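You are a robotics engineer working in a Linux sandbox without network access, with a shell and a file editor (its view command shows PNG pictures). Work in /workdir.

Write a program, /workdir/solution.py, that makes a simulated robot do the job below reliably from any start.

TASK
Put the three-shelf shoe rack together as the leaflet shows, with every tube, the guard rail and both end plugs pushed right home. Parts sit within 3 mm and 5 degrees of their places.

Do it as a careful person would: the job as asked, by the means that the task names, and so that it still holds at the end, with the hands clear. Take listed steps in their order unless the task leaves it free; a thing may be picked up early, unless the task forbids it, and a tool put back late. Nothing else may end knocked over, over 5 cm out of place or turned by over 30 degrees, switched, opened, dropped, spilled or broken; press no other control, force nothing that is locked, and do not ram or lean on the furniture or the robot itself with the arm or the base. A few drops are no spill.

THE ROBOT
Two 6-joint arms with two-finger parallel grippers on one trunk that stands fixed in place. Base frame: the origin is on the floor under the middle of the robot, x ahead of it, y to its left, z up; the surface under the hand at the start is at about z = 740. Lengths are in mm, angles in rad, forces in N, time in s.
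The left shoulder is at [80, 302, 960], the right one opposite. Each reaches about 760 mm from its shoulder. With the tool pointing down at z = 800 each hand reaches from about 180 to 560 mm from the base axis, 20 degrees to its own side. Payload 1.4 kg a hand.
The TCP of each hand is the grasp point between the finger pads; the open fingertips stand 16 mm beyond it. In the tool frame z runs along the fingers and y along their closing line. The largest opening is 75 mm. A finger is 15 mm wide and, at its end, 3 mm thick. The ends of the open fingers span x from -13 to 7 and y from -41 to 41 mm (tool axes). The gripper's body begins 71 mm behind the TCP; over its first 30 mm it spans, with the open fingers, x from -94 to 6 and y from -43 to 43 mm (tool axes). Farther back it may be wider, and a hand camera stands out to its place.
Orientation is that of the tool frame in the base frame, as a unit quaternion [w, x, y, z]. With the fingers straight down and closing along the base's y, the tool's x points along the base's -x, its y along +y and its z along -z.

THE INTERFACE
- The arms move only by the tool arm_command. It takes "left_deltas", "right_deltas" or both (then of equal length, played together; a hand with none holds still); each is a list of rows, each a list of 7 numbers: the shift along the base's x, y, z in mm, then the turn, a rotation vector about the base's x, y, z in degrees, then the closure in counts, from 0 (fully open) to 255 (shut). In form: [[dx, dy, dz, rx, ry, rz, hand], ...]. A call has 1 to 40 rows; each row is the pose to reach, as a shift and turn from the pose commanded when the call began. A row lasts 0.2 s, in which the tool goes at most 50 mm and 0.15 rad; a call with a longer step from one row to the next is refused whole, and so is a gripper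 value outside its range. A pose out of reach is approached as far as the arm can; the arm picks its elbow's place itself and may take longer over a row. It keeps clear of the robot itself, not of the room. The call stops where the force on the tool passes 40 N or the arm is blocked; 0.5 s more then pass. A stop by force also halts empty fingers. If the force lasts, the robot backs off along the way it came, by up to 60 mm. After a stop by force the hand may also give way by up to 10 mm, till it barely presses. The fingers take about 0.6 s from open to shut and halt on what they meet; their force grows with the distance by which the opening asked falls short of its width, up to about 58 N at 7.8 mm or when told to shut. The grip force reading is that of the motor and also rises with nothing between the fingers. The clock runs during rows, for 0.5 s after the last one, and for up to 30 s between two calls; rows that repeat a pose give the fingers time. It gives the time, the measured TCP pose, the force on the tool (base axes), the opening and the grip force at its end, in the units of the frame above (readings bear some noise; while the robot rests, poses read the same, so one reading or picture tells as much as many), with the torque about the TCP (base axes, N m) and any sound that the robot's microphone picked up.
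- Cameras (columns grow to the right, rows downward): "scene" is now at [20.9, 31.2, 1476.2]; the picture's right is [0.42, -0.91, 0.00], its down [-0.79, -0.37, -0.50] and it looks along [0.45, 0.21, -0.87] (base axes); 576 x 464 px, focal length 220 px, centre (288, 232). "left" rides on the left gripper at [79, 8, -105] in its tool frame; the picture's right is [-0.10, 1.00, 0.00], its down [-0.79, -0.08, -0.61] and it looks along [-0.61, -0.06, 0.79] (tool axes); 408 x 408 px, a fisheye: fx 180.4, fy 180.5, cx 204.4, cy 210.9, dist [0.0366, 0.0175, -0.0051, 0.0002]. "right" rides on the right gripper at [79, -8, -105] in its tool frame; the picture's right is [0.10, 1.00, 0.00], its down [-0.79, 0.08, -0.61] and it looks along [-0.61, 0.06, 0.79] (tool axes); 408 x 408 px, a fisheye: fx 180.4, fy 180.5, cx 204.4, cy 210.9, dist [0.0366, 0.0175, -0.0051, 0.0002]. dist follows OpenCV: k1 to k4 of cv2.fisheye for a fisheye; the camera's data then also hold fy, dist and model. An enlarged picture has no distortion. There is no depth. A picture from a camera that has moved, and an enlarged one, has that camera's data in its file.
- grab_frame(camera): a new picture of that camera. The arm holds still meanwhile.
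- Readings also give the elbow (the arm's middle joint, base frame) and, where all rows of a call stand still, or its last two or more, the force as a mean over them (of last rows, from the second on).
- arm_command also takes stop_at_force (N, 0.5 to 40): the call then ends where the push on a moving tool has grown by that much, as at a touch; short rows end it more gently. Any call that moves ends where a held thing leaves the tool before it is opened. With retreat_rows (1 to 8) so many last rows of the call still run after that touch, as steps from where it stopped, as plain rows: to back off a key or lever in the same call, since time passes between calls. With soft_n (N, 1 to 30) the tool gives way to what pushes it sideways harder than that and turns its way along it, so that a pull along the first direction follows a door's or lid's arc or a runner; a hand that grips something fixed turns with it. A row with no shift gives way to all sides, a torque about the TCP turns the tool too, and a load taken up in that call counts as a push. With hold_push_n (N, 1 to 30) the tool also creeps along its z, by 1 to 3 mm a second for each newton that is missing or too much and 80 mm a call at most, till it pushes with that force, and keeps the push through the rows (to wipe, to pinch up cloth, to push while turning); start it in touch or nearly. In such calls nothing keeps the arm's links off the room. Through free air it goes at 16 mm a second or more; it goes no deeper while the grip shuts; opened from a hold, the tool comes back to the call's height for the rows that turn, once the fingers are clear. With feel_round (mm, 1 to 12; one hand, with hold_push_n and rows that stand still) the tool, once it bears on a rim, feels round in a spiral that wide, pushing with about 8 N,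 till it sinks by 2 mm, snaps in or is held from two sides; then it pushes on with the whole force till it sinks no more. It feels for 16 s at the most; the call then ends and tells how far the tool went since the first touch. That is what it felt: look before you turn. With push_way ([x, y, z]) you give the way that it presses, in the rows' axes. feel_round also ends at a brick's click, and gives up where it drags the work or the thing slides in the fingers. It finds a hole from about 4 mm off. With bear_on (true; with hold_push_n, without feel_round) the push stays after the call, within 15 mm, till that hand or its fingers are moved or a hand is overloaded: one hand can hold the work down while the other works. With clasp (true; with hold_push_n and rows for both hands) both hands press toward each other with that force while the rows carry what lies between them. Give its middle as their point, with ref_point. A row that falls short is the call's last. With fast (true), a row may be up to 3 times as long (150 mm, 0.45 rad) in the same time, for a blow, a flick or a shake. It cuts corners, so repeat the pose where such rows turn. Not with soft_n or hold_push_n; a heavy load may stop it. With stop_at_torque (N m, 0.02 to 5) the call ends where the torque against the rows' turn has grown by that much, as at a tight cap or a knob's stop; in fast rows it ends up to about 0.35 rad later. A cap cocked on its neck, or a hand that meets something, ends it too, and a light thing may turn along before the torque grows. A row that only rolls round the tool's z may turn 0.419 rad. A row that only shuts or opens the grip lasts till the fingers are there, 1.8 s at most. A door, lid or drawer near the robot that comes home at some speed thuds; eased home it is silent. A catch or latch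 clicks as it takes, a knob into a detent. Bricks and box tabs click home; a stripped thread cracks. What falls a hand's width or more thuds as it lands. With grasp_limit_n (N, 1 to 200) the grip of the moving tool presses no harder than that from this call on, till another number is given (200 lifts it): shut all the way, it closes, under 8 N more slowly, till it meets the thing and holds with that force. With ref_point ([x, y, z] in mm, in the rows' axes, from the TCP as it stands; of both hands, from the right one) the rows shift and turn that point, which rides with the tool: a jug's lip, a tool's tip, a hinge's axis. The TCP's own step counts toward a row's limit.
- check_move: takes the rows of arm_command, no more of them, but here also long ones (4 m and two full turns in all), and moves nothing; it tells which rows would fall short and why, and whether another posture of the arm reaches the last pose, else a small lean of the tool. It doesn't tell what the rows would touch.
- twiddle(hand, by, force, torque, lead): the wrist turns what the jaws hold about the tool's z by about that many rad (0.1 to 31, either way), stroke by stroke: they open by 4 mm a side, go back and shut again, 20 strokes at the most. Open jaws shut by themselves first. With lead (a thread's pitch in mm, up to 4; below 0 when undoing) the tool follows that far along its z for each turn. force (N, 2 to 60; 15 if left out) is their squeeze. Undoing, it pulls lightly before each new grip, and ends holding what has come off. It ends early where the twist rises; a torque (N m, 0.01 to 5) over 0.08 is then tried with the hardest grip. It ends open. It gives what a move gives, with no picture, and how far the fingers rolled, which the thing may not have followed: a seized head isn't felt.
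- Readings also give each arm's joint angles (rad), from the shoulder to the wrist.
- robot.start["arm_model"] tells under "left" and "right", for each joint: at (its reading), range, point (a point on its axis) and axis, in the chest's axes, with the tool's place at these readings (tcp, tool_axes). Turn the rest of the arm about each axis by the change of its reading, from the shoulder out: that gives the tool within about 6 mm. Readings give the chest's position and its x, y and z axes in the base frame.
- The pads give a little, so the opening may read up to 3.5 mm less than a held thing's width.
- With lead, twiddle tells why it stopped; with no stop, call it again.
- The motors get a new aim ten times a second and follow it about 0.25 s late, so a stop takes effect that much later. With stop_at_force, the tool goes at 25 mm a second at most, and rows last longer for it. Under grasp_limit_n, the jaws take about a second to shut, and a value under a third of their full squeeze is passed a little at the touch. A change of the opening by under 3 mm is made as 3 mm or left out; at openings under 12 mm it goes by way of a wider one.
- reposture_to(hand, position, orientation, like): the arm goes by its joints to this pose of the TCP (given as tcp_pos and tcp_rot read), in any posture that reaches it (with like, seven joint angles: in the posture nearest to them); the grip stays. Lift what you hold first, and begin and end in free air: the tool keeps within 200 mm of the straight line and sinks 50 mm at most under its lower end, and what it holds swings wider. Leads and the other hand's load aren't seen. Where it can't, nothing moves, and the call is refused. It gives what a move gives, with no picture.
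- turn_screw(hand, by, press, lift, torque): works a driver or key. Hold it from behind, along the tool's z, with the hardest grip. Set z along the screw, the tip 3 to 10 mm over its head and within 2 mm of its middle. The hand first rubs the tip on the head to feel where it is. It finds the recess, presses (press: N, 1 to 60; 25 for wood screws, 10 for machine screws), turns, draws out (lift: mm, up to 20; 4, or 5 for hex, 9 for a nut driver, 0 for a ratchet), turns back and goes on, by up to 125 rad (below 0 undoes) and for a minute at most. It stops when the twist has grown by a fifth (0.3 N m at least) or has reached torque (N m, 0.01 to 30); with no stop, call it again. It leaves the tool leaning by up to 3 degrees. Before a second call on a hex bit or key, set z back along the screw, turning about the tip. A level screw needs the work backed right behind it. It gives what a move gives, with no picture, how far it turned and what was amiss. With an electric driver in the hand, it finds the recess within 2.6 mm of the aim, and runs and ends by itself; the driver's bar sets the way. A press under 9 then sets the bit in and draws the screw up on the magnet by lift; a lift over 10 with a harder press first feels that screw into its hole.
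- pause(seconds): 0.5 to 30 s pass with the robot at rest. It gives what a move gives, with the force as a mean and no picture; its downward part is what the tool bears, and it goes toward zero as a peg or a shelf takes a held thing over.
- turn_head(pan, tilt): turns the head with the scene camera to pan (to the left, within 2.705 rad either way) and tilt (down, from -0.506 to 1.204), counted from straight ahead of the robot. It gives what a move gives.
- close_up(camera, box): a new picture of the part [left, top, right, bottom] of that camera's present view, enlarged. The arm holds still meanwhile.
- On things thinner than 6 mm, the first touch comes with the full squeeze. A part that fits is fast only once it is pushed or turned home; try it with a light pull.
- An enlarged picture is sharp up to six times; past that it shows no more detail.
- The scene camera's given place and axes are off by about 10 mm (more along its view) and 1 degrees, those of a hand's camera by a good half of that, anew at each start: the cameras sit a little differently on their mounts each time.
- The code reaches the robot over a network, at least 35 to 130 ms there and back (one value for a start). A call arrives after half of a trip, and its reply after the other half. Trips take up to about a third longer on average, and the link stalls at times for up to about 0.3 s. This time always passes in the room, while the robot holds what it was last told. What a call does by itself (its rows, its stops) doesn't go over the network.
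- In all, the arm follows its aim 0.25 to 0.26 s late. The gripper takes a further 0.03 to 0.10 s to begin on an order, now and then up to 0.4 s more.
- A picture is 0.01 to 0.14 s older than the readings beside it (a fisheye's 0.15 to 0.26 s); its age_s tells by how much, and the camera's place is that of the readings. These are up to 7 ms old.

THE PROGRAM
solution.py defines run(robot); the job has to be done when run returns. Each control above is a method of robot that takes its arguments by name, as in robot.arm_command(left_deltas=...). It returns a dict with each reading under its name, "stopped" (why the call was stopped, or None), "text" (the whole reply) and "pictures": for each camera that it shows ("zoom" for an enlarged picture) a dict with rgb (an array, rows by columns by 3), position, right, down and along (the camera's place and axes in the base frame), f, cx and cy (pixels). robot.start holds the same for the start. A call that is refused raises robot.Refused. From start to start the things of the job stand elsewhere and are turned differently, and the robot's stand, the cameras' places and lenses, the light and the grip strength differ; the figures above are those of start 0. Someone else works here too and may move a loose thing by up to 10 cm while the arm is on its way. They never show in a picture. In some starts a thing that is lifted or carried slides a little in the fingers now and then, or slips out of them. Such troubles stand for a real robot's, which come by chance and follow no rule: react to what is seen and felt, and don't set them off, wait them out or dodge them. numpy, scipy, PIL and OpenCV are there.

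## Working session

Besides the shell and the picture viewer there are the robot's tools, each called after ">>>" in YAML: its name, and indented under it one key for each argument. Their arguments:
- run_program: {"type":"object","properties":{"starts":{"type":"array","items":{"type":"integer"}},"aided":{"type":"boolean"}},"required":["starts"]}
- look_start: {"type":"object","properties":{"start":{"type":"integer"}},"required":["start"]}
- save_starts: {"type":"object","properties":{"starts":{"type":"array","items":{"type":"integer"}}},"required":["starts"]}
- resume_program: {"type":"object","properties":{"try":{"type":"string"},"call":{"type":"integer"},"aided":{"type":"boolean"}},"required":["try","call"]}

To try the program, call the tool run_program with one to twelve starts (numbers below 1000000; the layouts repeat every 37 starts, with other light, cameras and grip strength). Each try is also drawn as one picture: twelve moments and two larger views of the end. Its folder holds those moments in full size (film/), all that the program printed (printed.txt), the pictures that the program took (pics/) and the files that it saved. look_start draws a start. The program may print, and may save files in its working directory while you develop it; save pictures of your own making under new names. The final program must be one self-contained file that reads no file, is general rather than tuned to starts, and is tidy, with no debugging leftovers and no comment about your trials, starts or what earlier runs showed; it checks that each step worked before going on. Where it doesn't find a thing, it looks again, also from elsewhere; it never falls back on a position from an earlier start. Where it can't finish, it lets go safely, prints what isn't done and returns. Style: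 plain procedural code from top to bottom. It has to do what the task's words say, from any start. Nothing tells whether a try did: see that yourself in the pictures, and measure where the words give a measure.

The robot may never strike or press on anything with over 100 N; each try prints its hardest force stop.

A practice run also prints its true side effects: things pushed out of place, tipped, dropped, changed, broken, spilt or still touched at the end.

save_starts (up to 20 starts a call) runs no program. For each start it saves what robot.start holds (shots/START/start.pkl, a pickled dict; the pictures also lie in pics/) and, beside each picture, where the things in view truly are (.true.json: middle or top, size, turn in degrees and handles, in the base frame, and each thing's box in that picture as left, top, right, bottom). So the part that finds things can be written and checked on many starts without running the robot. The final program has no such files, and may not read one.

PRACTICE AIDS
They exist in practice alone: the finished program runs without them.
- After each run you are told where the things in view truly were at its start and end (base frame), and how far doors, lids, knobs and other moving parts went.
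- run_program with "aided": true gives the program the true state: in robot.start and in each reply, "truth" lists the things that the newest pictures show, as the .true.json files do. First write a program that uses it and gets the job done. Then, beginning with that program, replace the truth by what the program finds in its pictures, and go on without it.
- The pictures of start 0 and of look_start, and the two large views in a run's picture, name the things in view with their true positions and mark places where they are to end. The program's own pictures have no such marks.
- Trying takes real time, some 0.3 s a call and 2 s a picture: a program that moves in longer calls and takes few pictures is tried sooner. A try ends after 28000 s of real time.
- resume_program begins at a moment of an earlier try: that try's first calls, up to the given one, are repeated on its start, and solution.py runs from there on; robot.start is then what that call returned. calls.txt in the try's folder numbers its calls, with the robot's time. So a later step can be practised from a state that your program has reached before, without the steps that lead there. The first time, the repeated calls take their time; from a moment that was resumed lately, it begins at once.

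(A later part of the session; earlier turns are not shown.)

```bash
cd /workdir && cat src/core.py src/move.py
```

```text
import itertools

import cv2
import numpy as np
from scipy.sparse.csgraph import dijkstra
from scipy.spatial.distance import cdist
from scipy.spatial.transform import Rotation

# Lengths are in mm. Poses are 4x4 matrices in the table frame, which is the
# base frame as the scene camera sees it, levelled on the shelves.
JOINTS = [0, 1, 3, 4, 5, 6]
UP = np.array([0.0, 0.0, 1.0])
FULL_OPEN = 75.0
OTHER = dict(left='right', right='left')

S = {}


class Failed(Exception):
    """Something did not go as planned."""


# ---------------------------------------------------------------- geometry

def turn(v):
    return cv2.Rodrigues(np.array(v, float))[0]


def turn_vector(R):
    return Rotation.from_matrix(R).as_rotvec()


def rigid(R=np.eye(3), p=(0, 0, 0)):
    T = np.eye(4)
    T[:3, :3], T[:3, 3] = R, p
    return T


def shift(x=0.0, y=0.0, z=0.0):
    return rigid(p=(x, y, z))


def flat(x, y, z, yaw):
    return rigid(turn([0, 0, yaw]), (x, y, z))


def inv(T):
    return rigid(T[:3, :3].T, -T[:3, :3].T @ T[:3, 3])


def put(T, P):
    return np.asarray(P, float) @ T[:3, :3].T + T[:3, 3]


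def nudge(x):
    return rigid(turn(x[3:6]), x[:3])


def twist(T):
    return np.r_[T[:3, 3], turn_vector(T[:3, :3])]


def about(point, v):
    R = turn(v)
    return rigid(R, point - R @ point)


def unit(v):
    return np.asarray(v, float) / np.linalg.norm(v)


def yaw_of(T):
    return np.arctan2(T[1, 0], T[0, 0])


def tool(p, yaw, pitch, roll=0.0):
    """Tool pose with the fingers heading `yaw`, dipping by `pitch` (degrees)."""
    a, b = np.radians([yaw, pitch])
    z = np.array([np.cos(b) * np.cos(a), np.cos(b) * np.sin(a), -np.sin(b)])
    y = np.array([-np.sin(a), np.cos(a), 0.0])
    return rigid(np.c_[np.cross(y, z), y, z] @ turn([0, 0, np.radians(roll)]), p)


def blend(A, B, s):
    R = turn(s * turn_vector(B[:3, :3] @ A[:3, :3].T)) @ A[:3, :3]
    return rigid(R, A[:3, 3] + s * (B[:3, 3] - A[:3, 3]))


def gap_between(A, B):
    return np.r_[B[:3, 3] - A[:3, 3], turn_vector(B[:3, :3] @ A[:3, :3].T)]


# ---------------------------------------------------------------- the arms
# Each arm carries an error model that is learned from its camera's pictures:
# joint offsets, sag, play, a passing joint error, its foot and its camera mount.

OFFSET, SAG, PLAY, PASSING, FOOT, MOUNT = (slice(6 * k, 6 * k + 6) for k in range(6))
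STIFFNESS = np.array([80.0, 80.0, 80.0, 10.0, 10.0, 10.0])
PASSING_SIZE = np.radians([0.05, 0.06, 0.08, 0.12, 0.12, 0.12])


def start_arm(hand):
    model = S['robot'].start['arm_model'][hand]
    size = np.r_[np.radians([1, 1, 1.5, 2, 2, 2, 0, 0.04, 0.08, 0.4, 0.4, 0.4, 0.08, 0, 0, 0, 0.06, 0.03]),
                 PASSING_SIZE, 12, 12, 6, np.radians([0.5, 0.5, 1]), 6, 6, 6, np.radians([0.5, 0.5, 0.5])]
    arm = dict(axis=np.array([unit(model['axis'][k]) for k in JOINTS]),
               point=np.array(model['point'])[JOINTS] + S['robot'].start['chest position'],
               at=np.array(model['at'])[JOINTS], range=np.array(model['range'])[JOINTS],
               tcp=rigid(Rotation.from_matrix(np.array(model['tool_axes']).T).as_matrix(),
                         np.add(model['tcp'], S['robot'].start['chest position'])),
               x=np.zeros(36), cov=np.diag(size ** 2), way=np.zeros(6), closure=0, q=None, held=None)
    arm['x'][PLAY] = np.radians([-0.07, 0, 0, 0, -0.05, -0.02])
    arm['lengths'] = arm_lengths(arm)
    S[hand] = arm
    read_arm(hand, S['robot'].start)
    arm['command'] = chain(hand, arm['q'])[0]
    arm['mount'] = inv(arm['command']) @ camera_pose(S['robot'].start['pictures'][hand])


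def arm_lengths(arm):
    foot, shoulder, elbow, wrist, yaw_point, roll_point = arm['point']
    upper, fore = elbow - shoulder, wrist - elbow
    bend = arm['at'][2] - np.arccos(unit(upper) @ unit(fore))
    link = np.linalg.norm(np.cross(yaw_point - wrist, arm['axis'][4]))
    centre = put(inv(arm['tcp']), yaw_point + arm['axis'][4] * ((roll_point - yaw_point) @ arm['axis'][4]))
    sense = np.sign(arm['axis'][4] @ np.cross(arm['axis'][3], arm['tcp'][:3, 2]))
    return (np.linalg.norm(upper), np.linalg.norm(fore), link, -centre[2], -centre[0],
            np.linalg.norm((shoulder - foot)[:2]), bend, sense)


def chain(hand, q):
    """Nominal tool pose, and every joint's axis and a point on it."""
    arm, T, axes, points = S[hand], np.eye(4), [], []
    for axis, point, angle in zip(arm['axis'], arm['point'], q - arm['at']):
        axes.append(T[:3, :3] @ axis)
        points.append(put(T, point))
        T = T @ about(point, axis * angle)
    return T @ arm['tcp'], np.array(axes), np.array(points)


def jacobian(T, axes, points):
    return np.c_[np.cross(axes, T[:3, 3] - points), axes].T


def own_weight(T, axes, points):
    """Rough torque of gravity on every joint (N m)."""
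    centres = np.vstack([points[0], (points[1:4] + points[2:5]) / 2, points[5], put(T, [-40, 0, -90])])
    weights = 9.8e-3 * np.array([0, 1.4, 1.0, 0.45, 0.4, 0.6])
    return np.array([axes[j] @ np.cross(weights[j:] @ (centres[j:] - points[j]), -UP) for j in range(6)])


def true_chain(hand, q):
    arm = S[hand]
    x = arm['x']
    load = own_weight(*chain(hand, q)) - [0, 7, 5.5, 1, 0, 0]
    T, axes, points = chain(hand, q + x[OFFSET] + x[SAG] * load + x[PLAY] * arm['way'] + x[PASSING])
    foot = shift(*x[FOOT][:3]) @ about(arm['point'][0], x[FOOT][3:])
    return foot @ T, axes @ foot[:3, :3].T, put(foot, points), load


def read_arm(hand, reply):
    arm = S[hand]
    q = np.array(reply[hand + '_joint angles'])[JOINTS]
    T, axes, points = chain(hand, q)
    J = jacobian(T, axes, points)[:3]
    q = q + J.T @ np.linalg.solve(J @ J.T + 400 ** 2 * np.eye(3), reply[hand + '_tcp_pos'] - T[:3, 3])
    if arm['q'] is not None:
        step = q - arm['q']
        step *= np.abs(step) > 0.0008
        arm['way'] = np.clip(arm['way'] + step / 0.0015, -1, 1)
        keep = np.ones(36)
        keep[PASSING] = np.exp(-np.abs(step).max() / 0.25)
        arm['x'] *= keep
        arm['cov'] *= np.outer(keep, keep)
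        arm['cov'][PASSING, PASSING] += np.diag((1 - keep[PASSING] ** 2 + 0.01) * PASSING_SIZE ** 2)
    arm.update(q=q, gap=reply[hand + '_finger_gap'], force=np.array(reply[hand + '_contact_force']))


def where(hand):
    """Best guess of the tool's true pose."""
    return true_chain(hand, S[hand]['q'])[0]


def camera_of(hand):
    return where(hand) @ S[hand]['mount'] @ nudge(S[hand]['x'][MOUNT])


def camera_slopes(hand):
    """How the camera's pose, in its own axes, follows the arm's error model."""
    arm, C = S[hand], camera_of(hand)
    _, axes, points, load = true_chain(hand, arm['q'])
    own = np.kron(np.eye(2), C[:3, :3].T)
    J = own @ jacobian(C, axes, points)
    foot = own @ np.c_[np.eye(6)[:, :3], jacobian(C, np.eye(3), arm['point'][[0, 0, 0]])]
    return np.c_[J, J * load, J * arm['way'], J, foot, np.eye(6)]


def learn_arm(hand, seen, spread):
    """Kalman update of the error model from a camera pose that was measured."""
    arm, H = S[hand], camera_slopes(hand)
    K = arm['cov'] @ H.T @ np.linalg.inv(H @ arm['cov'] @ H.T + spread)
    arm['x'] = arm['x'] + K @ twist(inv(camera_of(hand)) @ seen)
    arm['cov'] = arm['cov'] - K @ H @ arm['cov']
    arm['cov'] = (arm['cov'] + arm['cov'].T) / 2


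def bearing(hand, p):
    """Direction of a point from the arm's foot (degrees)."""
    d = np.asarray(p)[:2] - S[hand]['point'][0][:2]
    return np.degrees(np.arctan2(d[1], d[0]))


def posture(hand, T):
    """Joint readings for a nominal tool pose, and how far they are from their limits (rad)."""
    arm = S[hand]
    upper, fore, link, hand_length, aside, shoulder_out, bend, sense = arm['lengths']
    wrist = put(T, [-aside, 0, -hand_length])
    heading = np.radians(bearing(hand, wrist))
    out, across = np.array([np.cos(heading), np.sin(heading), 0]), np.array([-np.sin(heading), np.cos(heading), 0])
    z = T[:3, 2]
    dip = np.arctan2(-z[2], z @ out) + np.pi / 2
    reach = np.array([np.linalg.norm((wrist - arm['point'][0])[:2]) - shoulder_out, wrist[2] - arm['point'][1][2]])
    reach -= link * np.array([np.sin(dip), np.cos(dip)])
    cosine = (reach @ reach - upper ** 2 - fore ** 2) / (2 * upper * fore)
    elbow = np.arccos(np.clip(cosine, -1, 1))
    shoulder = np.arctan2(*reach) - np.arctan2(fore * np.sin(elbow), upper + fore * np.cos(elbow))
    q = np.array([heading * arm['axis'][0][2], shoulder, elbow + bend, dip - shoulder - elbow - bend,
                  np.arccos(sense * z @ across), np.arctan2(sense * across @ T[:3, 0], across @ T[:3, 1])])
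    return q, min((q - arm['range'][:, 0]).min(), (arm['range'][:, 1] - q).min(), 1.3 * (0.97 - cosine))


def joints_for(hand, target, rounds=4):
    """Joint readings that bring the true tool to `target`, and their margin."""
    T = target
    for _ in range(rounds):
        q, margin = posture(hand, T)
        T = chain(hand, q)[0] @ inv(true_chain(hand, q)[0]) @ target
    return q, margin


def reach(hand, target):
    q, margin = joints_for(hand, target)
    if margin < -0.03:
        raise Failed(f'the {hand} hand cannot reach {np.round(target[:3, 3])}')
    return q


# ---------------------------------------------------------------- moving
# The joints are soft, so every row leads the wanted posture by what friction
# and the held weight will take away again.

FRICTION = np.array([2.0, 0.0, 2.5, 2.5, 4.0, 4.0]) / 1000


def call(name, **arguments):
    try:
        reply = getattr(S['robot'], name)(**arguments)
    except S['robot'].Refused as refusal:
        raise Failed(f'{name} was refused: {refusal}')
    record(name, arguments, reply)  # DEV
    if 'left_tcp_pos' in reply:
        for hand in ('left', 'right'):
            read_arm(hand, reply)
    return reply


def play(hand, poses, **options):
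    """Send the arm through poses, given as it reads them. Says whether it got through."""
    arm = S[hand]
    for first in range(0, len(poses), 40):
        part = poses[first:first + 40]
        steps = [gap_between(arm['command'], T) for T in part]
        rows = [[*map(float, s[:3]), *map(float, np.degrees(s[3:])), arm['closure']] for s in steps]
        reply = call('arm_command', **{hand + '_deltas': rows}, **options)
        short = reply['stopped'] or 'out of reach' in reply['text']
        arm['command'] = chain(hand, arm['q'])[0] if short else part[-1]
        if arm['held'] and (arm['gap'] < 4 or 'left the tool' in str(reply['stopped'])):
            arm['held'] = None
            raise Failed(f'a part slipped out of the {hand} hand')
        if short:
            return False
    return True


def give(hand, q, force, point):
    """How far the joints yield to the reaction of a force (N) that acts at a point of the tool."""
    T, axes, points = chain(hand, q)
    return jacobian(T @ shift(*point), axes, points)[:3].T @ force / 1000 / STIFFNESS


def drag(hand, q):
    """Each joint's lag from friction, and its sag under what the hand holds."""
    held = S[hand]['held']
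    friction = FRICTION + [0, 0.65e-3 * abs(own_weight(*chain(hand, q))[1]) + 1e-4, 0, 0, 0, 0]
    return friction, give(hand, q, held['weight'] * UP, held['centre']) if held else 0 * q


def follow(hand, path, touch=False, rest=1):
    """Take the joints along a list of postures. With `touch`, the way may end against something."""
    arm, last = S[hand], S[hand]['q']
    friction, sag = drag(hand, last)
    lead = posture(hand, arm['command'])[0] - last - sag
    way = np.clip(lead / friction, -1, 1)
    strain = lead - way * friction
    rows = []
    for k, q in enumerate(path):
        friction, sag = drag(hand, q)
        way, last = np.clip(way + (q - last) / 0.0006, -1, 1), q
        rows.append(q + friction * way + sag + strain * max(0, 1 - (k + 1) / min(len(path), 4)))
    through = play(hand, [chain(hand, q)[0] for q in rows + rows[-1:] * rest])
    if through and not touch:
        arm['command'] = chain(hand, arm['q'] + rows[-1] - last)[0]
    miss = gap_between(chain(hand, last)[0], chain(hand, arm['q'])[0])  # DEV
    DEV['log'][-1]['miss'] = miss  # DEV
    if np.linalg.norm(miss[:3]) > 4 and not touch: note('  missed by', hand, miss[:3], np.degrees(miss[3:]))  # DEV
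    return through


def paced(hand, path, pace):
    """Postures along path(0..1), eased at both ends, with the tool going at most `pace` mm a row."""
    s = np.linspace(0, 1, 25)
    poses = [chain(hand, path(v))[0] for v in s]
    steps = np.array([gap_between(A, B) for A, B in zip(poses, poses[1:])])
    cost = np.maximum(np.linalg.norm(steps[:, :3], axis=1), 320 * np.linalg.norm(steps[:, 3:], axis=1)) / pace
    done = np.r_[0, np.cumsum(cost + 1e-9)]
    count = int(np.ceil(done[-1]))
    share = np.cumsum(np.convolve(np.ones(count), np.ones(min(count, 3))))
    return [path(v) for v in np.interp(share / share[-1] * done[-1], done, s)]


def line(hand, target, pace=25.0, touch=False, rest=1):
    """Straight move of the true tool to `target`."""
    first, last = chain(hand, S[hand]['q'])[0], chain(hand, reach(hand, target))[0]
    return follow(hand, paced(hand, lambda s: posture(hand, blend(first, last, s))[0], pace), touch, rest)


def swing(hand, postures, pace=35.0):
    """Move by the joints through some postures."""
    corners = [S[hand]['q'], *postures]
    path = sum((paced(hand, lambda s: a + s * (b - a), pace) for a, b in zip(corners, corners[1:])), [])
    if not follow(hand, path) and np.abs(S[hand]['q'] - corners[-1]).max() > 0.06:
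        raise Failed(f'the {hand} arm was stopped on its way')


def settle(hand, target, point=(0, 0, 0), within=(0.8, 2.0), tries=4, pace=12.0):
    """Work against friction till `point` of the tool is where `target` has it."""
    for _ in range(tries):
        now = where(hand)
        error = put(target, point) - put(now, point)
        upright = np.linalg.norm(gap_between(now, target)[3:]) < 0.012
        if np.linalg.norm(error[:2]) < within[0] and abs(error[2]) < within[1] and upright:
            break
        line(hand, shift(*(0.85 * error)) @ now if upright else blend(now, target, 0.9), min(pace, 0.5 + np.linalg.norm(error) / 2))
    return put(target, point) - put(where(hand), point)


def press(hand, force, point=(0, 0, 0), hold=3):
    """One push with so many newtons from where the tool stands, eased off again within the call."""
    q = S[hand]['q']
    first, rest = posture(hand, S[hand]['command'])[0], q + drag(hand, q)[1]
    last = rest + give(hand, q, force, point)
    grow = paced(hand, lambda s: first + s * (last - first), 25.0)
    fall = paced(hand, lambda s: last + s * (rest - last), 30.0)
    return play(hand, [chain(hand, p)[0] for p in grow + grow[-1:] * hold + fall + fall[-1:] * 2])


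def fingers(hand, opening, rows=3):
    S[hand]['closure'] = int(round(255 * (1 - opening / FULL_OPEN)))
    play(hand, [S[hand]['command']] * rows)
    return S[hand]['gap']


# ---------------------------------------------------------------- keeping clear
# Things are boxes in S['boxes']; the arm, and what it holds, is a set of balls.

FINGER_BALLS = np.array([[-3, 1, 8, 8], [-7, 2, -10, 10], [-14, 4, -30, 14], [-14, 12, -55, 18], [-50, 12, -58, 18]])
BODY_BALLS = np.array([[-22, 16, -92, 30], [-22, -16, -92, 30], [-66, 16, -92, 30], [-66, -16, -92, 30],
                       [-44, 0, -140, 38], [-44, 0, -190, 45]])
WRIST = np.array([-44, 0, -166.0])
CAMERA_BALLS = np.array([[84, 8, -112, 18], [58, 8, -126, 10], [35, 8, -135, 10], [12, 8, -143, 10]])
OWN_BODY = dict(plate=(inv(shift(0, 0, 430)), np.array([161, 465, 430])),
                left=(inv(shift(55, 300, 900)), np.array([67, 55, 108])),
                right=(inv(shift(55, -300, 900)), np.array([67, 55, 108])))
NOTHING = np.zeros((1, 3)), np.zeros(1)
FIRST_FOREARM_BALL, FIRST_BODY_BALL = 4, 11
FIRST_FINGER_BALL = FIRST_BODY_BALL + len(BODY_BALLS) + len(CAMERA_BALLS)
FIRST_LOAD_BALL = FIRST_FINGER_BALL + 2 * len(FINGER_BALLS)


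def box(name, T, half):
    S['boxes'][name] = inv(T), np.array(half, float)


def block(name, low, high):
    box(name, shift(*np.add(low, high) / 2), np.subtract(high, low) / 2)


def balls(hand, q, gap, held):
    T, _, points, _ = true_chain(hand, q)
    finger = FINGER_BALLS + [0, gap / 2, 0, 0]
    own = np.vstack([BODY_BALLS, CAMERA_BALLS * [1, 1 if hand == 'left' else -1, 1, 1], finger, finger * [1, -1, 1, 1]]
                    + ([held['balls']] if held else []))
    motor = points[4] + 22 * unit(points[4] - put(T, WRIST))
    links = np.vstack([np.linspace(points[1], points[2], 4, endpoint=False), np.linspace(points[2], points[3], 6), motor])
    return np.vstack([links, put(T, own[:, :3])]), np.r_[np.full(len(links), 44.0), own[:, 3]]


def distances(points, boxes=None):
    """Distance of every point (columns) from every box (rows); negative inside."""
    frames, halves = map(np.array, zip(*(boxes or S['boxes']).values()))
    out = np.abs(points @ frames[:, :3, :3].transpose(0, 2, 1) + frames[:, None, :3, 3]) - halves[:, None]
    return np.linalg.norm(np.maximum(out, 0), axis=2) + np.minimum(out.max(2), 0)


def present_balls(hand):
    arm = S[hand]
    if arm.get('balls for') is not arm['q']:
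        arm['balls for'], arm['balls'] = arm['q'], balls(hand, arm['q'], arm['gap'], arm['held'])
    return arm['balls']


def clearance(hand, q, gap, held=None, skip=(), other=None):
    """Least distance of the arm from things and from the robot. Fingers and load may touch those in `skip`."""
    centres, radii = balls(hand, q, gap, held)
    places, sizes = other or present_balls(OTHER[hand])
    apart = np.vstack([distances(centres), (cdist(places, centres) - sizes[:, None]).min(0)]) - radii
    apart[[name in skip for name in (*S['boxes'], 'other arm')], FIRST_FINGER_BALL:] = np.inf
    S['nearest'] = (*S['boxes'], 'other arm')[apart.min(1).argmin()], apart.min(0).argmin()  # DEV
    as_read = centres + put(chain(hand, q)[0], BODY_BALLS[0, :3]) - centres[FIRST_BODY_BALL]
    trunk = (distances(as_read, OWN_BODY) - radii)[:, FIRST_FOREARM_BALL:]
    carried = cdist(centres[:FIRST_BODY_BALL], centres[FIRST_LOAD_BALL:]) - radii[FIRST_LOAD_BALL:] - radii[0]
    if 2 * trunk.min() < apart.min(): S['nearest'] = 'own', trunk.min(0).argmin() + 4  # DEV
    return min(apart.min(), 2 * trunk.min(), carried.min(initial=np.inf))


def detours(hand, q):
    """Postures above this one, and nearer to the arm's foot or farther from it."""
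    T = chain(hand, q)[0]
    inward = unit((S[hand]['point'][0] - T[:3, 3]) * [1, 1, 0])
    found = [posture(hand, shift(*(up * UP + back * inward)) @ T) for up in (0, 40, 90, 160, 240, 320) for back in (0, 70, 150, 240, -90)]
    return [p for p, margin in found[1:] if margin > 0.02]


def strays(hand, start, goal, count):
    """Postures scattered round the straight way between two others."""
    chance, found = S['chance'], []
    for _ in range(8 * count):
        q = start + chance.uniform(-0.1, 1.1) * (goal - start) + chance.normal(size=6) * chance.uniform(0.05, 0.35)
        again, margin = posture(hand, chain(hand, q)[0])
        if len(found) < count and margin > 0.02 and np.abs(again - q).max() < 0.05:
            found.append(q)
    return found


def route(hand, goal, room=22.0):
    """Short way to a posture that keeps `room` clear, or as nearly so as can be found."""
    arm = S[hand]
    ends = [arm['q'], goal]

    def free(q):
        return clearance(hand, q, arm['gap'], arm['held'])

    at_ends = [free(q) for q in ends]

    def shortfall(q):
        return min(room, *[c - 1 + 0.12 * np.linalg.norm((q - end) * 400) for c, end in zip(at_ends, ends)]) - free(q)

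    def leg_shortfall(a, b, steps):
        worst = 1.0
        for s in sorted(np.linspace(0, 1, steps)[1:-1], key=lambda s: (2.5 * s + 0.25) % 0.5):
            worst = max(worst, shortfall(a + s * (b - a)))
            if worst > room - 6:
                return np.inf
        return worst - 1

    nodes, checked = list(ends), {}
    for more in (lambda: [], lambda: detours(hand, ends[0]) + detours(hand, goal), lambda: strays(hand, *ends, 120)):
        nodes += [q for q in more() if shortfall(q) < 4]
        lengths = cdist(*[np.array(nodes) * [500, 500, 400, 200, 200, 100]] * 2)
        cost = lengths + 60
        for (a, b), worst in checked.items():
            cost[a, b] = cost[b, a] = cost[a, b] + 60 * worst
        for _ in range(900):
            total, before = dijkstra(cost, indices=1, return_predecessors=True)
            way = [0]
            while np.isfinite(total[0]) and way[-1] != 1:
                way.append(before[way[-1]])
            legs = [tuple(sorted(leg)) for leg in zip(way, way[1:])]
            unknown = [leg for leg in sorted(legs) if leg not in checked]
            if not unknown:
                break
            a, b = unknown[0]
            checked[a, b] = leg_shortfall(nodes[a], nodes[b], int(lengths[a, b] / 22) + 3)
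            cost[a, b] = cost[b, a] = cost[a, b] + 60 * checked[a, b]
        if legs and not unknown and (len(nodes) > 90 or sum(checked[leg] for leg in legs) < 2):
            break
    if not legs or unknown:
        raise Failed(f'the {hand} arm finds no free way')
    if len(legs) > 3 or sum(checked[leg] for leg in legs) > 2: note('  tight route', [round(checked[leg]) for leg in legs], len(nodes), len(checked), round(total[0]), np.array(at_ends))  # DEV
    return [nodes[k] for k in way[1:]]


def travel(hand, target, pace=35.0):
    swing(hand, route(hand, reach(hand, target)), pace)


def ease(hand, poses, gap, held=None, skip=(), least=-9.0, other=None):
    """1 if the poses lie well within reach and clear of things, 0 if one is at a limit or touches."""
    worst = 1.0
    for T in poses:
        q, margin = joints_for(hand, T, 2)
        worst = min(worst, margin / 0.12)
        if worst > least:
            worst = min(worst, clearance(hand, q, gap, held, skip, other) / 18)
        if worst <= least:
            break
    return worst


def easiest(options, rate, least=-9.0):
    """The option with the best rate(option, least) less its cost, and that worth. Options are (cost, option)."""
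    best = None
    for cost, option in sorted(options, key=lambda o: o[0]):
        if 1 - cost <= least:
            break
        worth = rate(option, least + cost) - cost
        if worth > least:
            best, least = option, worth
    return best, least


def load(pose, weight, centre, balls, rests=()):
    """What the hand holds: the part's pose in the tool frame, its weight, its balls, and poses to leave it at."""
    return dict(pose=pose, weight=weight, centre=put(pose, centre), balls=np.c_[put(pose, balls[:, :3]), balls[:, 3]],
                own=(weight, centre, balls), rests=rests)


def take_up(hand, T, part, rests=None):
    """Note that the hand now holds the part that stood at T."""
    S[hand]['held'] = load(inv(where(hand)) @ T, *part, rests or [T])
    map_things()


def held_at(hand):
    return where(hand) @ S[hand]['held']['pose']


def seen_held(hand, T):
    """Note where the held part was seen."""
    held = S[hand]['held']
    S[hand]['held'] = load(inv(where(hand)) @ T, *held['own'], held['rests'])


def tool_for(hand, T):
    """Tool pose that puts the held part at T."""
    return T @ inv(S[hand]['held']['pose'])


def in_sight(hand, G, point, skip=()):
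    """1 if the hand's camera has a good view of a point with the tool at G, 0 if it barely shows."""
    C = G @ S[hand]['mount'] @ nudge(S[hand]['x'][MOUNT])
    aside = np.degrees(np.arccos(unit(put(inv(C), point))[2]))
    apart = distances(np.linspace(C[:3, 3], point, 30)[2:-4])[[name not in skip for name in S['boxes']]]
    return min(1, (62 - aside) / 5, (apart.min() - 3) / 8)


def draw_away(hand, way, pace):
    """Straight along `way`, by as much of it as the arm can reach."""
    ways = [s * way for s in np.linspace(0, 1, 11)[1:] if joints_for(hand, shift(*s * way) @ where(hand), 2)[1] > 0.02]
    if ways:
        line(hand, shift(*ways[-1]) @ where(hand), pace)


def rise(hand, by, pace):
    draw_away(hand, by * UP, pace)


def back_off(hand, by=45.0, pace=15.0):
    draw_away(hand, -by * where(hand)[:3, 2], pace)
```

```bash
cd /workdir && cat src/see.py src/shelves.py
```

```text
# ---------------------------------------------------------------- cameras

def camera_pose(picture):
    axes = np.c_[picture['right'], picture['down'], picture['along']]
    return rigid(Rotation.from_matrix(axes).as_matrix(), picture['position'])


def eye(name):
    """Camera-from-table transform, as well as it is known now."""
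    return inv(S['scene'] if name == 'scene' else camera_of(name))


def pixels(picture, v):
    """Where points in the camera's frame show in a picture."""
    v = np.asarray(v, float)
    if picture.get('model') == 'fisheye':
        r = np.hypot(v[..., 0], v[..., 1]) + 1e-9
        angle = np.arctan2(r, v[..., 2])
        scale = angle * np.polyval([*picture['dist'][::-1], 1], np.minimum(angle, 1.6) ** 2) / r
    else:
        scale = 1 / np.maximum(v[..., 2], 1e-3)
    return np.stack([picture['f'] * scale * v[..., 0] + picture['cx'],
                     picture.get('fy', picture['f']) * scale * v[..., 1] + picture['cy']], -1)


def rays(picture, u):
    x = (u[..., 0] - picture['cx']) / picture['f']
    y = (u[..., 1] - picture['cy']) / picture.get('fy', picture['f'])
    r = np.hypot(x, y) + 1e-9
    if picture.get('model') == 'fisheye':
        t = np.linspace(0, 1.6, 400)
        angle = np.interp(r, t * np.polyval([*picture['dist'][::-1], 1], t ** 2), t)
    else:
        angle = np.arctan(r)
    return np.stack([x / r * np.sin(angle), y / r * np.sin(angle), np.cos(angle)], -1)


def on_plane(picture, T, u):
    """Where pixels meet the xy plane of T (camera-from-plane), in T's coordinates."""
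    X = inv(T)
    d = rays(picture, u) @ X[:3, :3].T
    t = -X[2, 3] / np.where(np.abs(d[..., 2]) < 1e-9, 1e-9, d[..., 2])
    return X[:3, 3] + d * np.where(t > 0, t, 1e6)[..., None]


def sample(picture, v):
    """Colours at a 2-D array of points in the camera's frame, and which are in view."""
    u = np.clip(pixels(picture, v) - 0.5, -1e4, 1e4).astype(np.float32)
    height, width = picture['rgb'].shape[:2]
    inside = (u[..., 0] > 1) & (u[..., 0] < width - 2) & (u[..., 1] > 1) & (u[..., 1] < height - 2)
    colours = cv2.remap(picture['rgb'].astype(np.float32), u[..., 0], u[..., 1], cv2.INTER_CUBIC,
                        borderMode=cv2.BORDER_REPLICATE)
    return colours.clip(0, 255), inside


def grid(x0, x1, y0, y1, spacing, z=0.0):
    x, y = np.meshgrid(np.arange(x0, x1 + 1e-6, spacing), np.arange(y0, y1 + 1e-6, spacing))
    return np.stack([x, y, np.full_like(x, z)], -1)


def whole_view(name):
    picture = call('grab_frame', camera=name)['pictures'][name]
    picture['from'] = eye(name) if 'scene' in S else None
    return picture


def close_view(name, points, margin=8.0):
    """Enlarged picture round some points of the table frame, or None if they are out of view."""
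    lens = S['lenses'][name]
    size = np.array(lens['rgb'].shape[1::-1])
    v = put(eye(name), np.reshape(points, (-1, 3)))
    v = v[v[:, 2] > 0.42 * np.linalg.norm(v, axis=1)]
    u = pixels(lens, v)
    u = u[(u > 0).all(1) & (u < size).all(1)]
    if not len(u):
        return None
    pad = margin * lens['f'] / (v[:, 2] if name == 'scene' else np.linalg.norm(v, axis=1)).min()
    middle, half = (u.min(0) + u.max(0)) / 2, np.maximum(np.ptp(u, axis=0) / 2 + pad, 14)
    border = 0 if name == 'scene' else 7
    low, high = np.maximum(middle - half, border), np.minimum(middle + half, size - border)
    picture = call('close_up', camera=name, box=[int(round(b)) for b in (*low, *high)])['pictures']['zoom']
    picture['eye'], picture['from'] = name, eye(name)
    return picture


def peak(score):
    """Sub-pixel place of the best score, and that score; -1 if it lies on the border."""
    j, i = np.unravel_index(np.argmax(score), score.shape)
    if not (0 < j < score.shape[0] - 1 and 0 < i < score.shape[1] - 1):
        return np.array([i, j], float), -1.0
    w = score[j - 1:j + 2, i - 1:i + 2].astype(float)
    slope = np.array([w[1, 2] - w[1, 0], w[2, 1] - w[0, 1]]) / 2
    mixed = (w[2, 2] + w[0, 0] - w[0, 2] - w[2, 0]) / 4
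    bend = np.array([[w[1, 2] + w[1, 0] - 2 * w[1, 1], mixed], [mixed, w[2, 1] + w[0, 1] - 2 * w[1, 1]]])
    return np.array([i, j]) + np.clip(-np.linalg.solve(bend - 1e-9 * np.eye(2), slope), -1, 1), score[j, i]


def ring_scores(picture, T, centre, reach, radius, wall, spacing, outer, arc=1.0):
    """How well a rim round a dark bore fits at every place near `centre` in the xy plane of T."""
    k = int(round(reach / spacing))
    n = k + int((radius + wall) / spacing) + 2
    colours, inside = sample(picture, put(T, grid(-n, n, -n, n, 1) * spacing + centre))
    light = np.log(colours.max(2) + 15)

    def at(r, angle):
        M = np.float32([[1, 0, n - k + r * np.cos(angle) / spacing], [0, 1, n - k + r * np.sin(angle) / spacing]])
        return cv2.warpAffine(light, M, (2 * k + 1, 2 * k + 1), flags=cv2.INTER_LINEAR | cv2.WARP_INVERSE_MAP)
    score = 0
    for angle in (np.arange(24) - 11.5) * arc * np.pi / 12:
        rim = at(radius, angle)
        score = score + np.tanh((rim - at(radius - wall, angle)) / 0.25)
        score = score + outer * np.tanh((rim - at(radius + wall, angle)) / 0.25)
    return score / 24 / (1 + outer) * inside[n - k:n + k + 1, n - k:n + k + 1]


def find_ring(picture, T, centre, reach, radius=6.8, wall=1.9, outer=0.6, arc=1.0):
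    centre = np.array(centre, float)
    for reach, spacing in ((reach, 0.5), (1.5, 0.25)):
        scores, k = ring_scores(picture, T, centre, reach, radius, wall, spacing, outer, arc), round(reach / spacing)
        tops = np.argwhere((scores == cv2.dilate(scores, np.ones((3, 3), np.uint8)))[1:-1, 1:-1]) + 1
        if not len(tops):
            return centre, -1.0
        j, i = max(tops, key=lambda u: scores[tuple(u)] - 0.12 * ((u - k) ** 2).sum() / k ** 2)
        u, score = peak(scores[j - 1:j + 2, i - 1:i + 2])
        centre[:2] += (u - 1 + [i, j] - k) * spacing
    return centre, score


# ---------------------------------------------------------------- prints

def learn_print(pictures, T, half_x, half_y, spacing=0.6):
    """Flat copy of a printed face (table-from-face T), from pictures that show it."""
    total, weight = 0, 1e-6
    for picture in pictures:
        colours, inside = sample(picture, put(eye(picture['eye']) @ T, grid(-half_x, half_x, -half_y, half_y, spacing)))
        share = np.minimum(cv2.distanceTransform(inside.astype(np.uint8), cv2.DIST_L2, 3), 40)[..., None]
        total, weight = total + colours * share, weight + share
    return dict(rgb=(total / weight).astype(np.float32), half=np.array([half_x, half_y]), spacing=spacing)


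def detail(image, size):
    image = np.sqrt(image.astype(np.float32).clip(0))
    return cv2.GaussianBlur(image, (0, 0), 0.8) - cv2.GaussianBlur(image, (0, 0), size)


def match_print(picture, T, copy, reach, half=11, shrink=1):
    """Points of a print (camera-from-face T) and the pixels where they are truly seen."""
    height, width = np.array(picture['rgb'].shape[:2]) // shrink
    image = cv2.resize(picture['rgb'][:height * shrink, :width * shrink], (width, height), interpolation=cv2.INTER_AREA)
    fine = (grid(0, 2 * width - 1, 0, 2 * height - 1, 1)[..., :2] + 0.5) * shrink / 2
    place = on_plane(picture, T, fine)[..., :2]
    inside = (np.abs(place) < copy['half']).all(2)
    nothing = np.zeros((0, 3)), np.zeros((0, 2))
    if inside.sum() < 2000:
        return nothing
    place = ((place + copy['half']) / copy['spacing']).clip(-1e4, 1e4).astype(np.float32)
    footprint = np.median(np.minimum(*[np.linalg.norm(np.gradient(place, axis=a), axis=2)[inside] for a in (0, 1)]))
    source = cv2.GaussianBlur(copy['rgb'], (0, 0), max(0.3, 0.5 * footprint))
    model = cv2.remap(source, place[..., 0], place[..., 1], cv2.INTER_LINEAR, borderMode=cv2.BORDER_REPLICATE)
    model = detail(cv2.resize(model, (width, height), interpolation=cv2.INTER_AREA), 0.6 * half)
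    image = cv2.copyMakeBorder(detail(image, 0.6 * half), reach, reach, reach, reach, cv2.BORDER_CONSTANT)
    usable = cv2.erode(inside[::2, ::2].astype(np.uint8), np.ones((2 * half + 1,) * 2, np.uint8), borderValue=0)
    stride = max(2 * half // 3, int(np.sqrt(usable.sum() / 120)))
    expected, seen = [], []
    for j, i in np.argwhere(usable[::stride, ::stride]) * stride:
        patch = model[j - half:j + half + 1, i - half:i + half + 1]
        weak, strong = np.linalg.eigvalsh(np.cov(np.diff(patch, axis=1)[1:].ravel(), np.diff(patch, axis=0)[:, 1:].ravel()))
        if weak < max(0.004, 0.06 * strong):
            continue
        window = image[j - half:j + half + 1 + 2 * reach, i - half:i + half + 1 + 2 * reach]
        u, score = peak(cv2.matchTemplate(window, patch, cv2.TM_CCOEFF_NORMED))
        if score > 0.62:
            expected.append([i, j])
            seen.append(u - reach + [i, j])
    if not seen:
        return nothing
    return on_plane(picture, T, (np.array(expected) + 0.5) * shrink), (np.array(seen) + 0.5) * shrink


def agreeing(picture, T, points, seen, within):
    """The matches that are displaced alike, so that stray ones are left out."""
    if len(points) < 4:
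        return points[:0], seen[:0]
    moved = seen - pixels(picture, put(T, points))
    apart = np.linalg.norm(seen[:, None] - seen, axis=2)
    alike = np.linalg.norm(moved[:, None] - moved, axis=2) < within + 0.07 * apart
    keep = alike[alike.sum(1).argmax()]
    return points[keep], seen[keep]


def fit(misses, prior, tolerance):
    """Small pose change that brings the misses (pixels) to zero, its information, and the misses left."""
    weight = np.linalg.cholesky(np.linalg.inv(prior)).T
    x = np.zeros(6)
    scales = np.array([0.1, 0.1, 0.1, 3e-4, 3e-4, 3e-4])
    for wide in (8, 4, 2, 1, 1, 1):
        r = misses(x)
        J = np.array([misses(x + d) - r for d in np.diag(scales)]).T / scales
        w = 1 / (tolerance ** 2 + (r / wide) ** 2)
        information = J.T @ (J * w[:, None])
        x = x - np.linalg.solve(information + weight.T @ weight, J.T @ (w * r) + weight.T @ weight @ x)
    return x, information, misses(x)


def spread(mm, degrees):
    return np.diag(np.r_[np.broadcast_to(mm, 3), np.radians(np.broadcast_to(degrees, 3))] ** 2)


def face_points(T, copy):
    return put(T, grid(-copy['half'][0], copy['half'][0], -copy['half'][1], copy['half'][1], 15).reshape(-1, 3))


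def track_print(pictures, T, copy, prior, rough=False):
    """Pose of a printed face near T, and the number of patches that bear it out."""
    count = 0
    for reach, shrink, tolerance in ((14, 3, 2.0), (6, 2, 1.0), (3, 1, 0.35))[0 if rough else 1:]:
        found = []
        for picture in pictures:
            C = eye(picture['eye'])
            points, seen = match_print(picture, C @ T, copy, reach, 11 if shrink == 1 else 8, shrink)
            found.append((picture, C, *agreeing(picture, C @ T, points, seen, 2.5 * shrink)))
        if sum(len(f[2]) for f in found) < 6:
            count = 0
            continue
        x, _, left = fit(lambda x: np.concatenate([(pixels(p, put(C @ T @ nudge(x), points)) - seen).ravel()
                                                   for p, C, points, seen in found]), prior, tolerance)
        T = T @ nudge(x)
        count = int((np.linalg.norm(left.reshape(-1, 2), axis=1) < 2 * tolerance).sum())
    return T, count


def learn_point(hand, picture, point, seen):
    """Teach the arm that its camera shows a known point of the table frame where it had placed `seen`."""
    C, pixel = picture['from'], pixels(picture, put(picture['from'], seen))
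    x, information, _ = fit(lambda x: pixels(picture, put(inv(nudge(x)) @ C, point)) - pixel, spread(30, 0.01), 0.25 * picture['f'] / put(C, point)[2])
    learn_arm(hand, inv(C) @ nudge(x), np.linalg.inv(information + np.linalg.inv(spread(100, 30))))
    picture['from'] = eye(hand)


def locate_hand(hand, faces, rough=False):
    """Find the hand's camera against shelf prints at known places and teach that to the arm."""
    copy, C = S['print'], eye(hand)
    H = camera_slopes(hand)
    prior = 4 * H @ S[hand]['cov'] @ H.T + spread(1.0, 0.15)
    start = C

    def improve(pairs, reach, shrink, tolerance):
        found = []
        for picture, T in pairs:
            points, seen = match_print(picture, C @ T, copy, reach, 11 if reach < 5 else 8, shrink)
            points, seen = agreeing(picture, C @ T, points, seen, 2.5 * shrink)
            found.append((picture, put(T, points), seen))
        if sum(len(f[1]) for f in found) < 8:
            return C, None, 0
        x, information, left = fit(lambda x: np.concatenate([(pixels(p, put(inv(nudge(x)) @ start, points)) - seen).ravel()
                                                             for p, points, seen in found]), prior, tolerance)
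        good = int((np.linalg.norm(left.reshape(-1, 2), axis=1) < 2 * tolerance).sum())
        return inv(nudge(x)) @ start, information, good

    if rough:
        picture = whole_view(hand)
        for reach, tolerance in ((24, 2.0), (6, 0.7)):
            C, _, good = improve([(picture, T) for T in faces], reach, 1, tolerance)
    pairs = []
    for T in faces:
        points = face_points(T, copy)
        v = put(C, points)
        points = points[v[:, 2] > 0.58 * np.linalg.norm(v, axis=1)]
        if len(points) > 40 and len(pairs) < 2:
            pairs.append((close_view(hand, points, 0), T))
    pairs = [pair for pair in pairs if pair[0] is not None]
    C, _, good = improve(pairs, 7, 2, 1.0)
    C, information, good = improve(pairs, 3, 1, 0.35)
    note('locate', hand, len(pairs), good, twist(start @ inv(C)) * [1, 1, 1, 57.3, 57.3, 57.3])  # DEV
    if good < 15:
        return False
    learn_arm(hand, inv(C), np.linalg.inv(information * 12 / good + np.linalg.inv(spread(30, 5))) + spread(0.1, 0.015))
    return True


# ---------------------------------------------------------------- the shelves
# A shelf's frame lies in the plane of its socket rims, with x along its length.

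RIM_Z = 778.0
HALF_LENGTH, HALF_WIDTH = 211.4, 114.1
SOCKETS = np.array([[a * HALF_LENGTH, b * HALF_WIDTH, 0.0] for a in (-1, 1) for b in (-1, 1)])
PRINT_FACE = shift(z=-5.1)
PRINT_HALF = (180.0, 95.0)


def table_map(picture, z, spacing):
    """The table as seen from above at height z; rows run along y, columns along x."""
    points = grid(60, 1000, -450, 1050, spacing, z)
    return sample(picture, put(eye('scene'), points))[0], points


def vivid(colours):
    """Which colours are the blue, the red or the yellow of the print."""
    r, g, b = np.moveaxis(colours + 5, -1, 0)
    return ((b > 1.45 * r) | (r > 1.9 * g) | (g > 2.2 * b)) & (colours.max(-1) > 50)


def clear_shelf_guess(picture):
    """Rough pose of the shelf whose blue print shows best as a whole."""
    colours, points = table_map(picture, RIM_Z - 5, 3.0)
    printed = cv2.morphologyEx(vivid(colours).astype(np.uint8), cv2.MORPH_CLOSE, np.ones((9, 9), np.uint8))
    guesses = []
    for outline in cv2.findContours(printed, cv2.RETR_EXTERNAL, cv2.CHAIN_APPROX_SIMPLE)[0]:
        (i, j), sides, angle = cv2.minAreaRect(outline)
        yaw = np.radians(angle + 90 * (sides[1] > sides[0]))
        miss = np.abs(3.0 * np.sort(sides) - [206, 370]).sum()
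        guesses.append((miss, flat(*(points[0, 0, :2] + 3.0 * np.array([i, j])), RIM_Z, (yaw + np.pi / 2) % np.pi - np.pi / 2)))
    return [T for miss, T in sorted(guesses, key=lambda guess: guess[0]) if miss < 70]


def shelf_by_sockets(T):
    """Exact pose of a shelf from its four socket rims, and the pictures used."""
    C, found, pictures = eye('scene'), [], []
    for end in (SOCKETS[:2], SOCKETS[2:]):
        picture = close_view('scene', put(T, np.r_[end, end * [-0.1, 1, 1]]), 25)
        pictures.append(picture)
        for socket in end:
            centre, score = find_ring(picture, C @ T, socket, 24)
            if score < 0.68:
                return None, pictures
            found.append((picture, socket, pixels(picture, put(C @ T, centre))))
    x, _, left = fit(lambda x: np.concatenate([pixels(p, put(C @ T @ nudge(x), socket)) - seen for p, socket, seen in found]),
                     spread(30, 3), 0.3)
    return (T @ nudge(x) if np.abs(left).max() < 1.0 else None), pictures


def search_print(picture, z, near=None, reach=160.0):
    """Rough poses of flat shelves at rim height z, best first, from a scene picture."""
    spacing = 4.0
    colours, points = table_map(picture, z - 5, spacing / 2)
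    image = detail(cv2.resize(colours, None, fx=0.5, fy=0.5, interpolation=cv2.INTER_AREA), 8)
    copy = S['print']
    small = cv2.GaussianBlur(copy['rgb'], (0, 0), 3)
    found = []
    for yaw in np.radians(np.arange(0, 360, 5)):
        if near is not None and np.cos(yaw - yaw_of(near)) < 0.6:
            continue
        local = put(inv(flat(0, 0, 0, yaw)), grid(-204, 204, -204, 204, spacing))[..., :2]
        mask = (np.abs(local) < copy['half'] - 4).all(2).astype(np.float32)
        u = ((local + copy['half']) / copy['spacing']).astype(np.float32)
        model = detail(cv2.remap(small, u[..., 0], u[..., 1], cv2.INTER_LINEAR, borderMode=cv2.BORDER_REFLECT), 8) * mask[..., None]
        energy = cv2.matchTemplate((image ** 2).sum(2), mask, cv2.TM_CCORR).clip(0)
        size = (model ** 2).sum()
        score = cv2.matchTemplate(image, model, cv2.TM_CCORR) / np.sqrt(size * (energy + 0.1 * size))
        for _ in range(3):
            j, i = np.unravel_index(score.argmax(), score.shape)
            centre = points[0, 0, :2] + 205 + spacing * np.array([i, j])
            if near is None or np.linalg.norm(centre - near[:2, 3]) < reach:
                found.append((score[j, i], flat(*centre, z, yaw)))
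            score[max(j - 40, 0):j + 40, max(i - 40, 0):i + 40] = -1
    best = []
    for score, T in sorted(found, key=lambda f: -f[0]):
        if score > 0.3 and all(np.linalg.norm(T[:2, 3] - B[:2, 3]) > 200 for B in best):
            note('search', round(score, 2), T[:2, 3], np.degrees(yaw_of(T)))  # DEV
            best.append(T)
    return best


def see_shelf(T, prior, rough=False):
    """Pose of a shelf near T from the scene camera, or None."""
    picture = close_view('scene', face_points(T @ PRINT_FACE, S['print']), 20 if rough else 5)
    if picture is None:
        return None
    face, count = track_print([picture], T @ PRINT_FACE, S['print'], prior, rough)
    note('see_shelf', count, twist(face @ inv(PRINT_FACE)) * [1, 1, 1, 57.3, 57.3, 57.3])  # DEV
    return face @ inv(PRINT_FACE) if count >= 14 else None


def levelled(T):
    return flat(*T[:2, 3], T[2, 3], yaw_of(T))


def survey_shelves():
    """Learn the print from a shelf in clear view, find all three, and level the table frame on them."""
    picture = whole_view('scene')
    for guess in clear_shelf_guess(picture):
        first, pictures = shelf_by_sockets(guess)
        if first is not None:
            break
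    else:
        return None
    S['print'] = learn_print(pictures, first @ PRINT_FACE, *PRINT_HALF)
    shelves = [see_shelf(T, spread(25, 3), True) for T in search_print(picture, first[2, 3])[:3]]
    if len(shelves) < 3 or any(T is None for T in shelves):
        return None
    corners = np.vstack([put(T, SOCKETS * 0.7) for T in shelves])
    normal = np.linalg.svd(corners - corners.mean(0))[2][2]
    level = about(S['scene'][:3, 3], np.cross(normal * np.sign(normal[2]), UP))
    level = shift(z=RIM_Z - put(level, corners)[:, 2].mean()) @ level
    S['scene'] = level @ S['scene']
    note('level', put(level, corners)[:, 2] - RIM_Z)  # DEV
    return sorted((see_shelf_on(levelled(level @ T), RIM_Z) for T in shelves), key=lambda T: T[1, 3])


def see_shelf_on(T, z, rough=False):
    """Pose of a shelf that is known to lie level with its rims at height z."""
    return see_shelf(flat(*T[:2, 3], z, yaw_of(T)), spread([20, 20, 0.01], [0.001, 0.001, 4]), rough)
```

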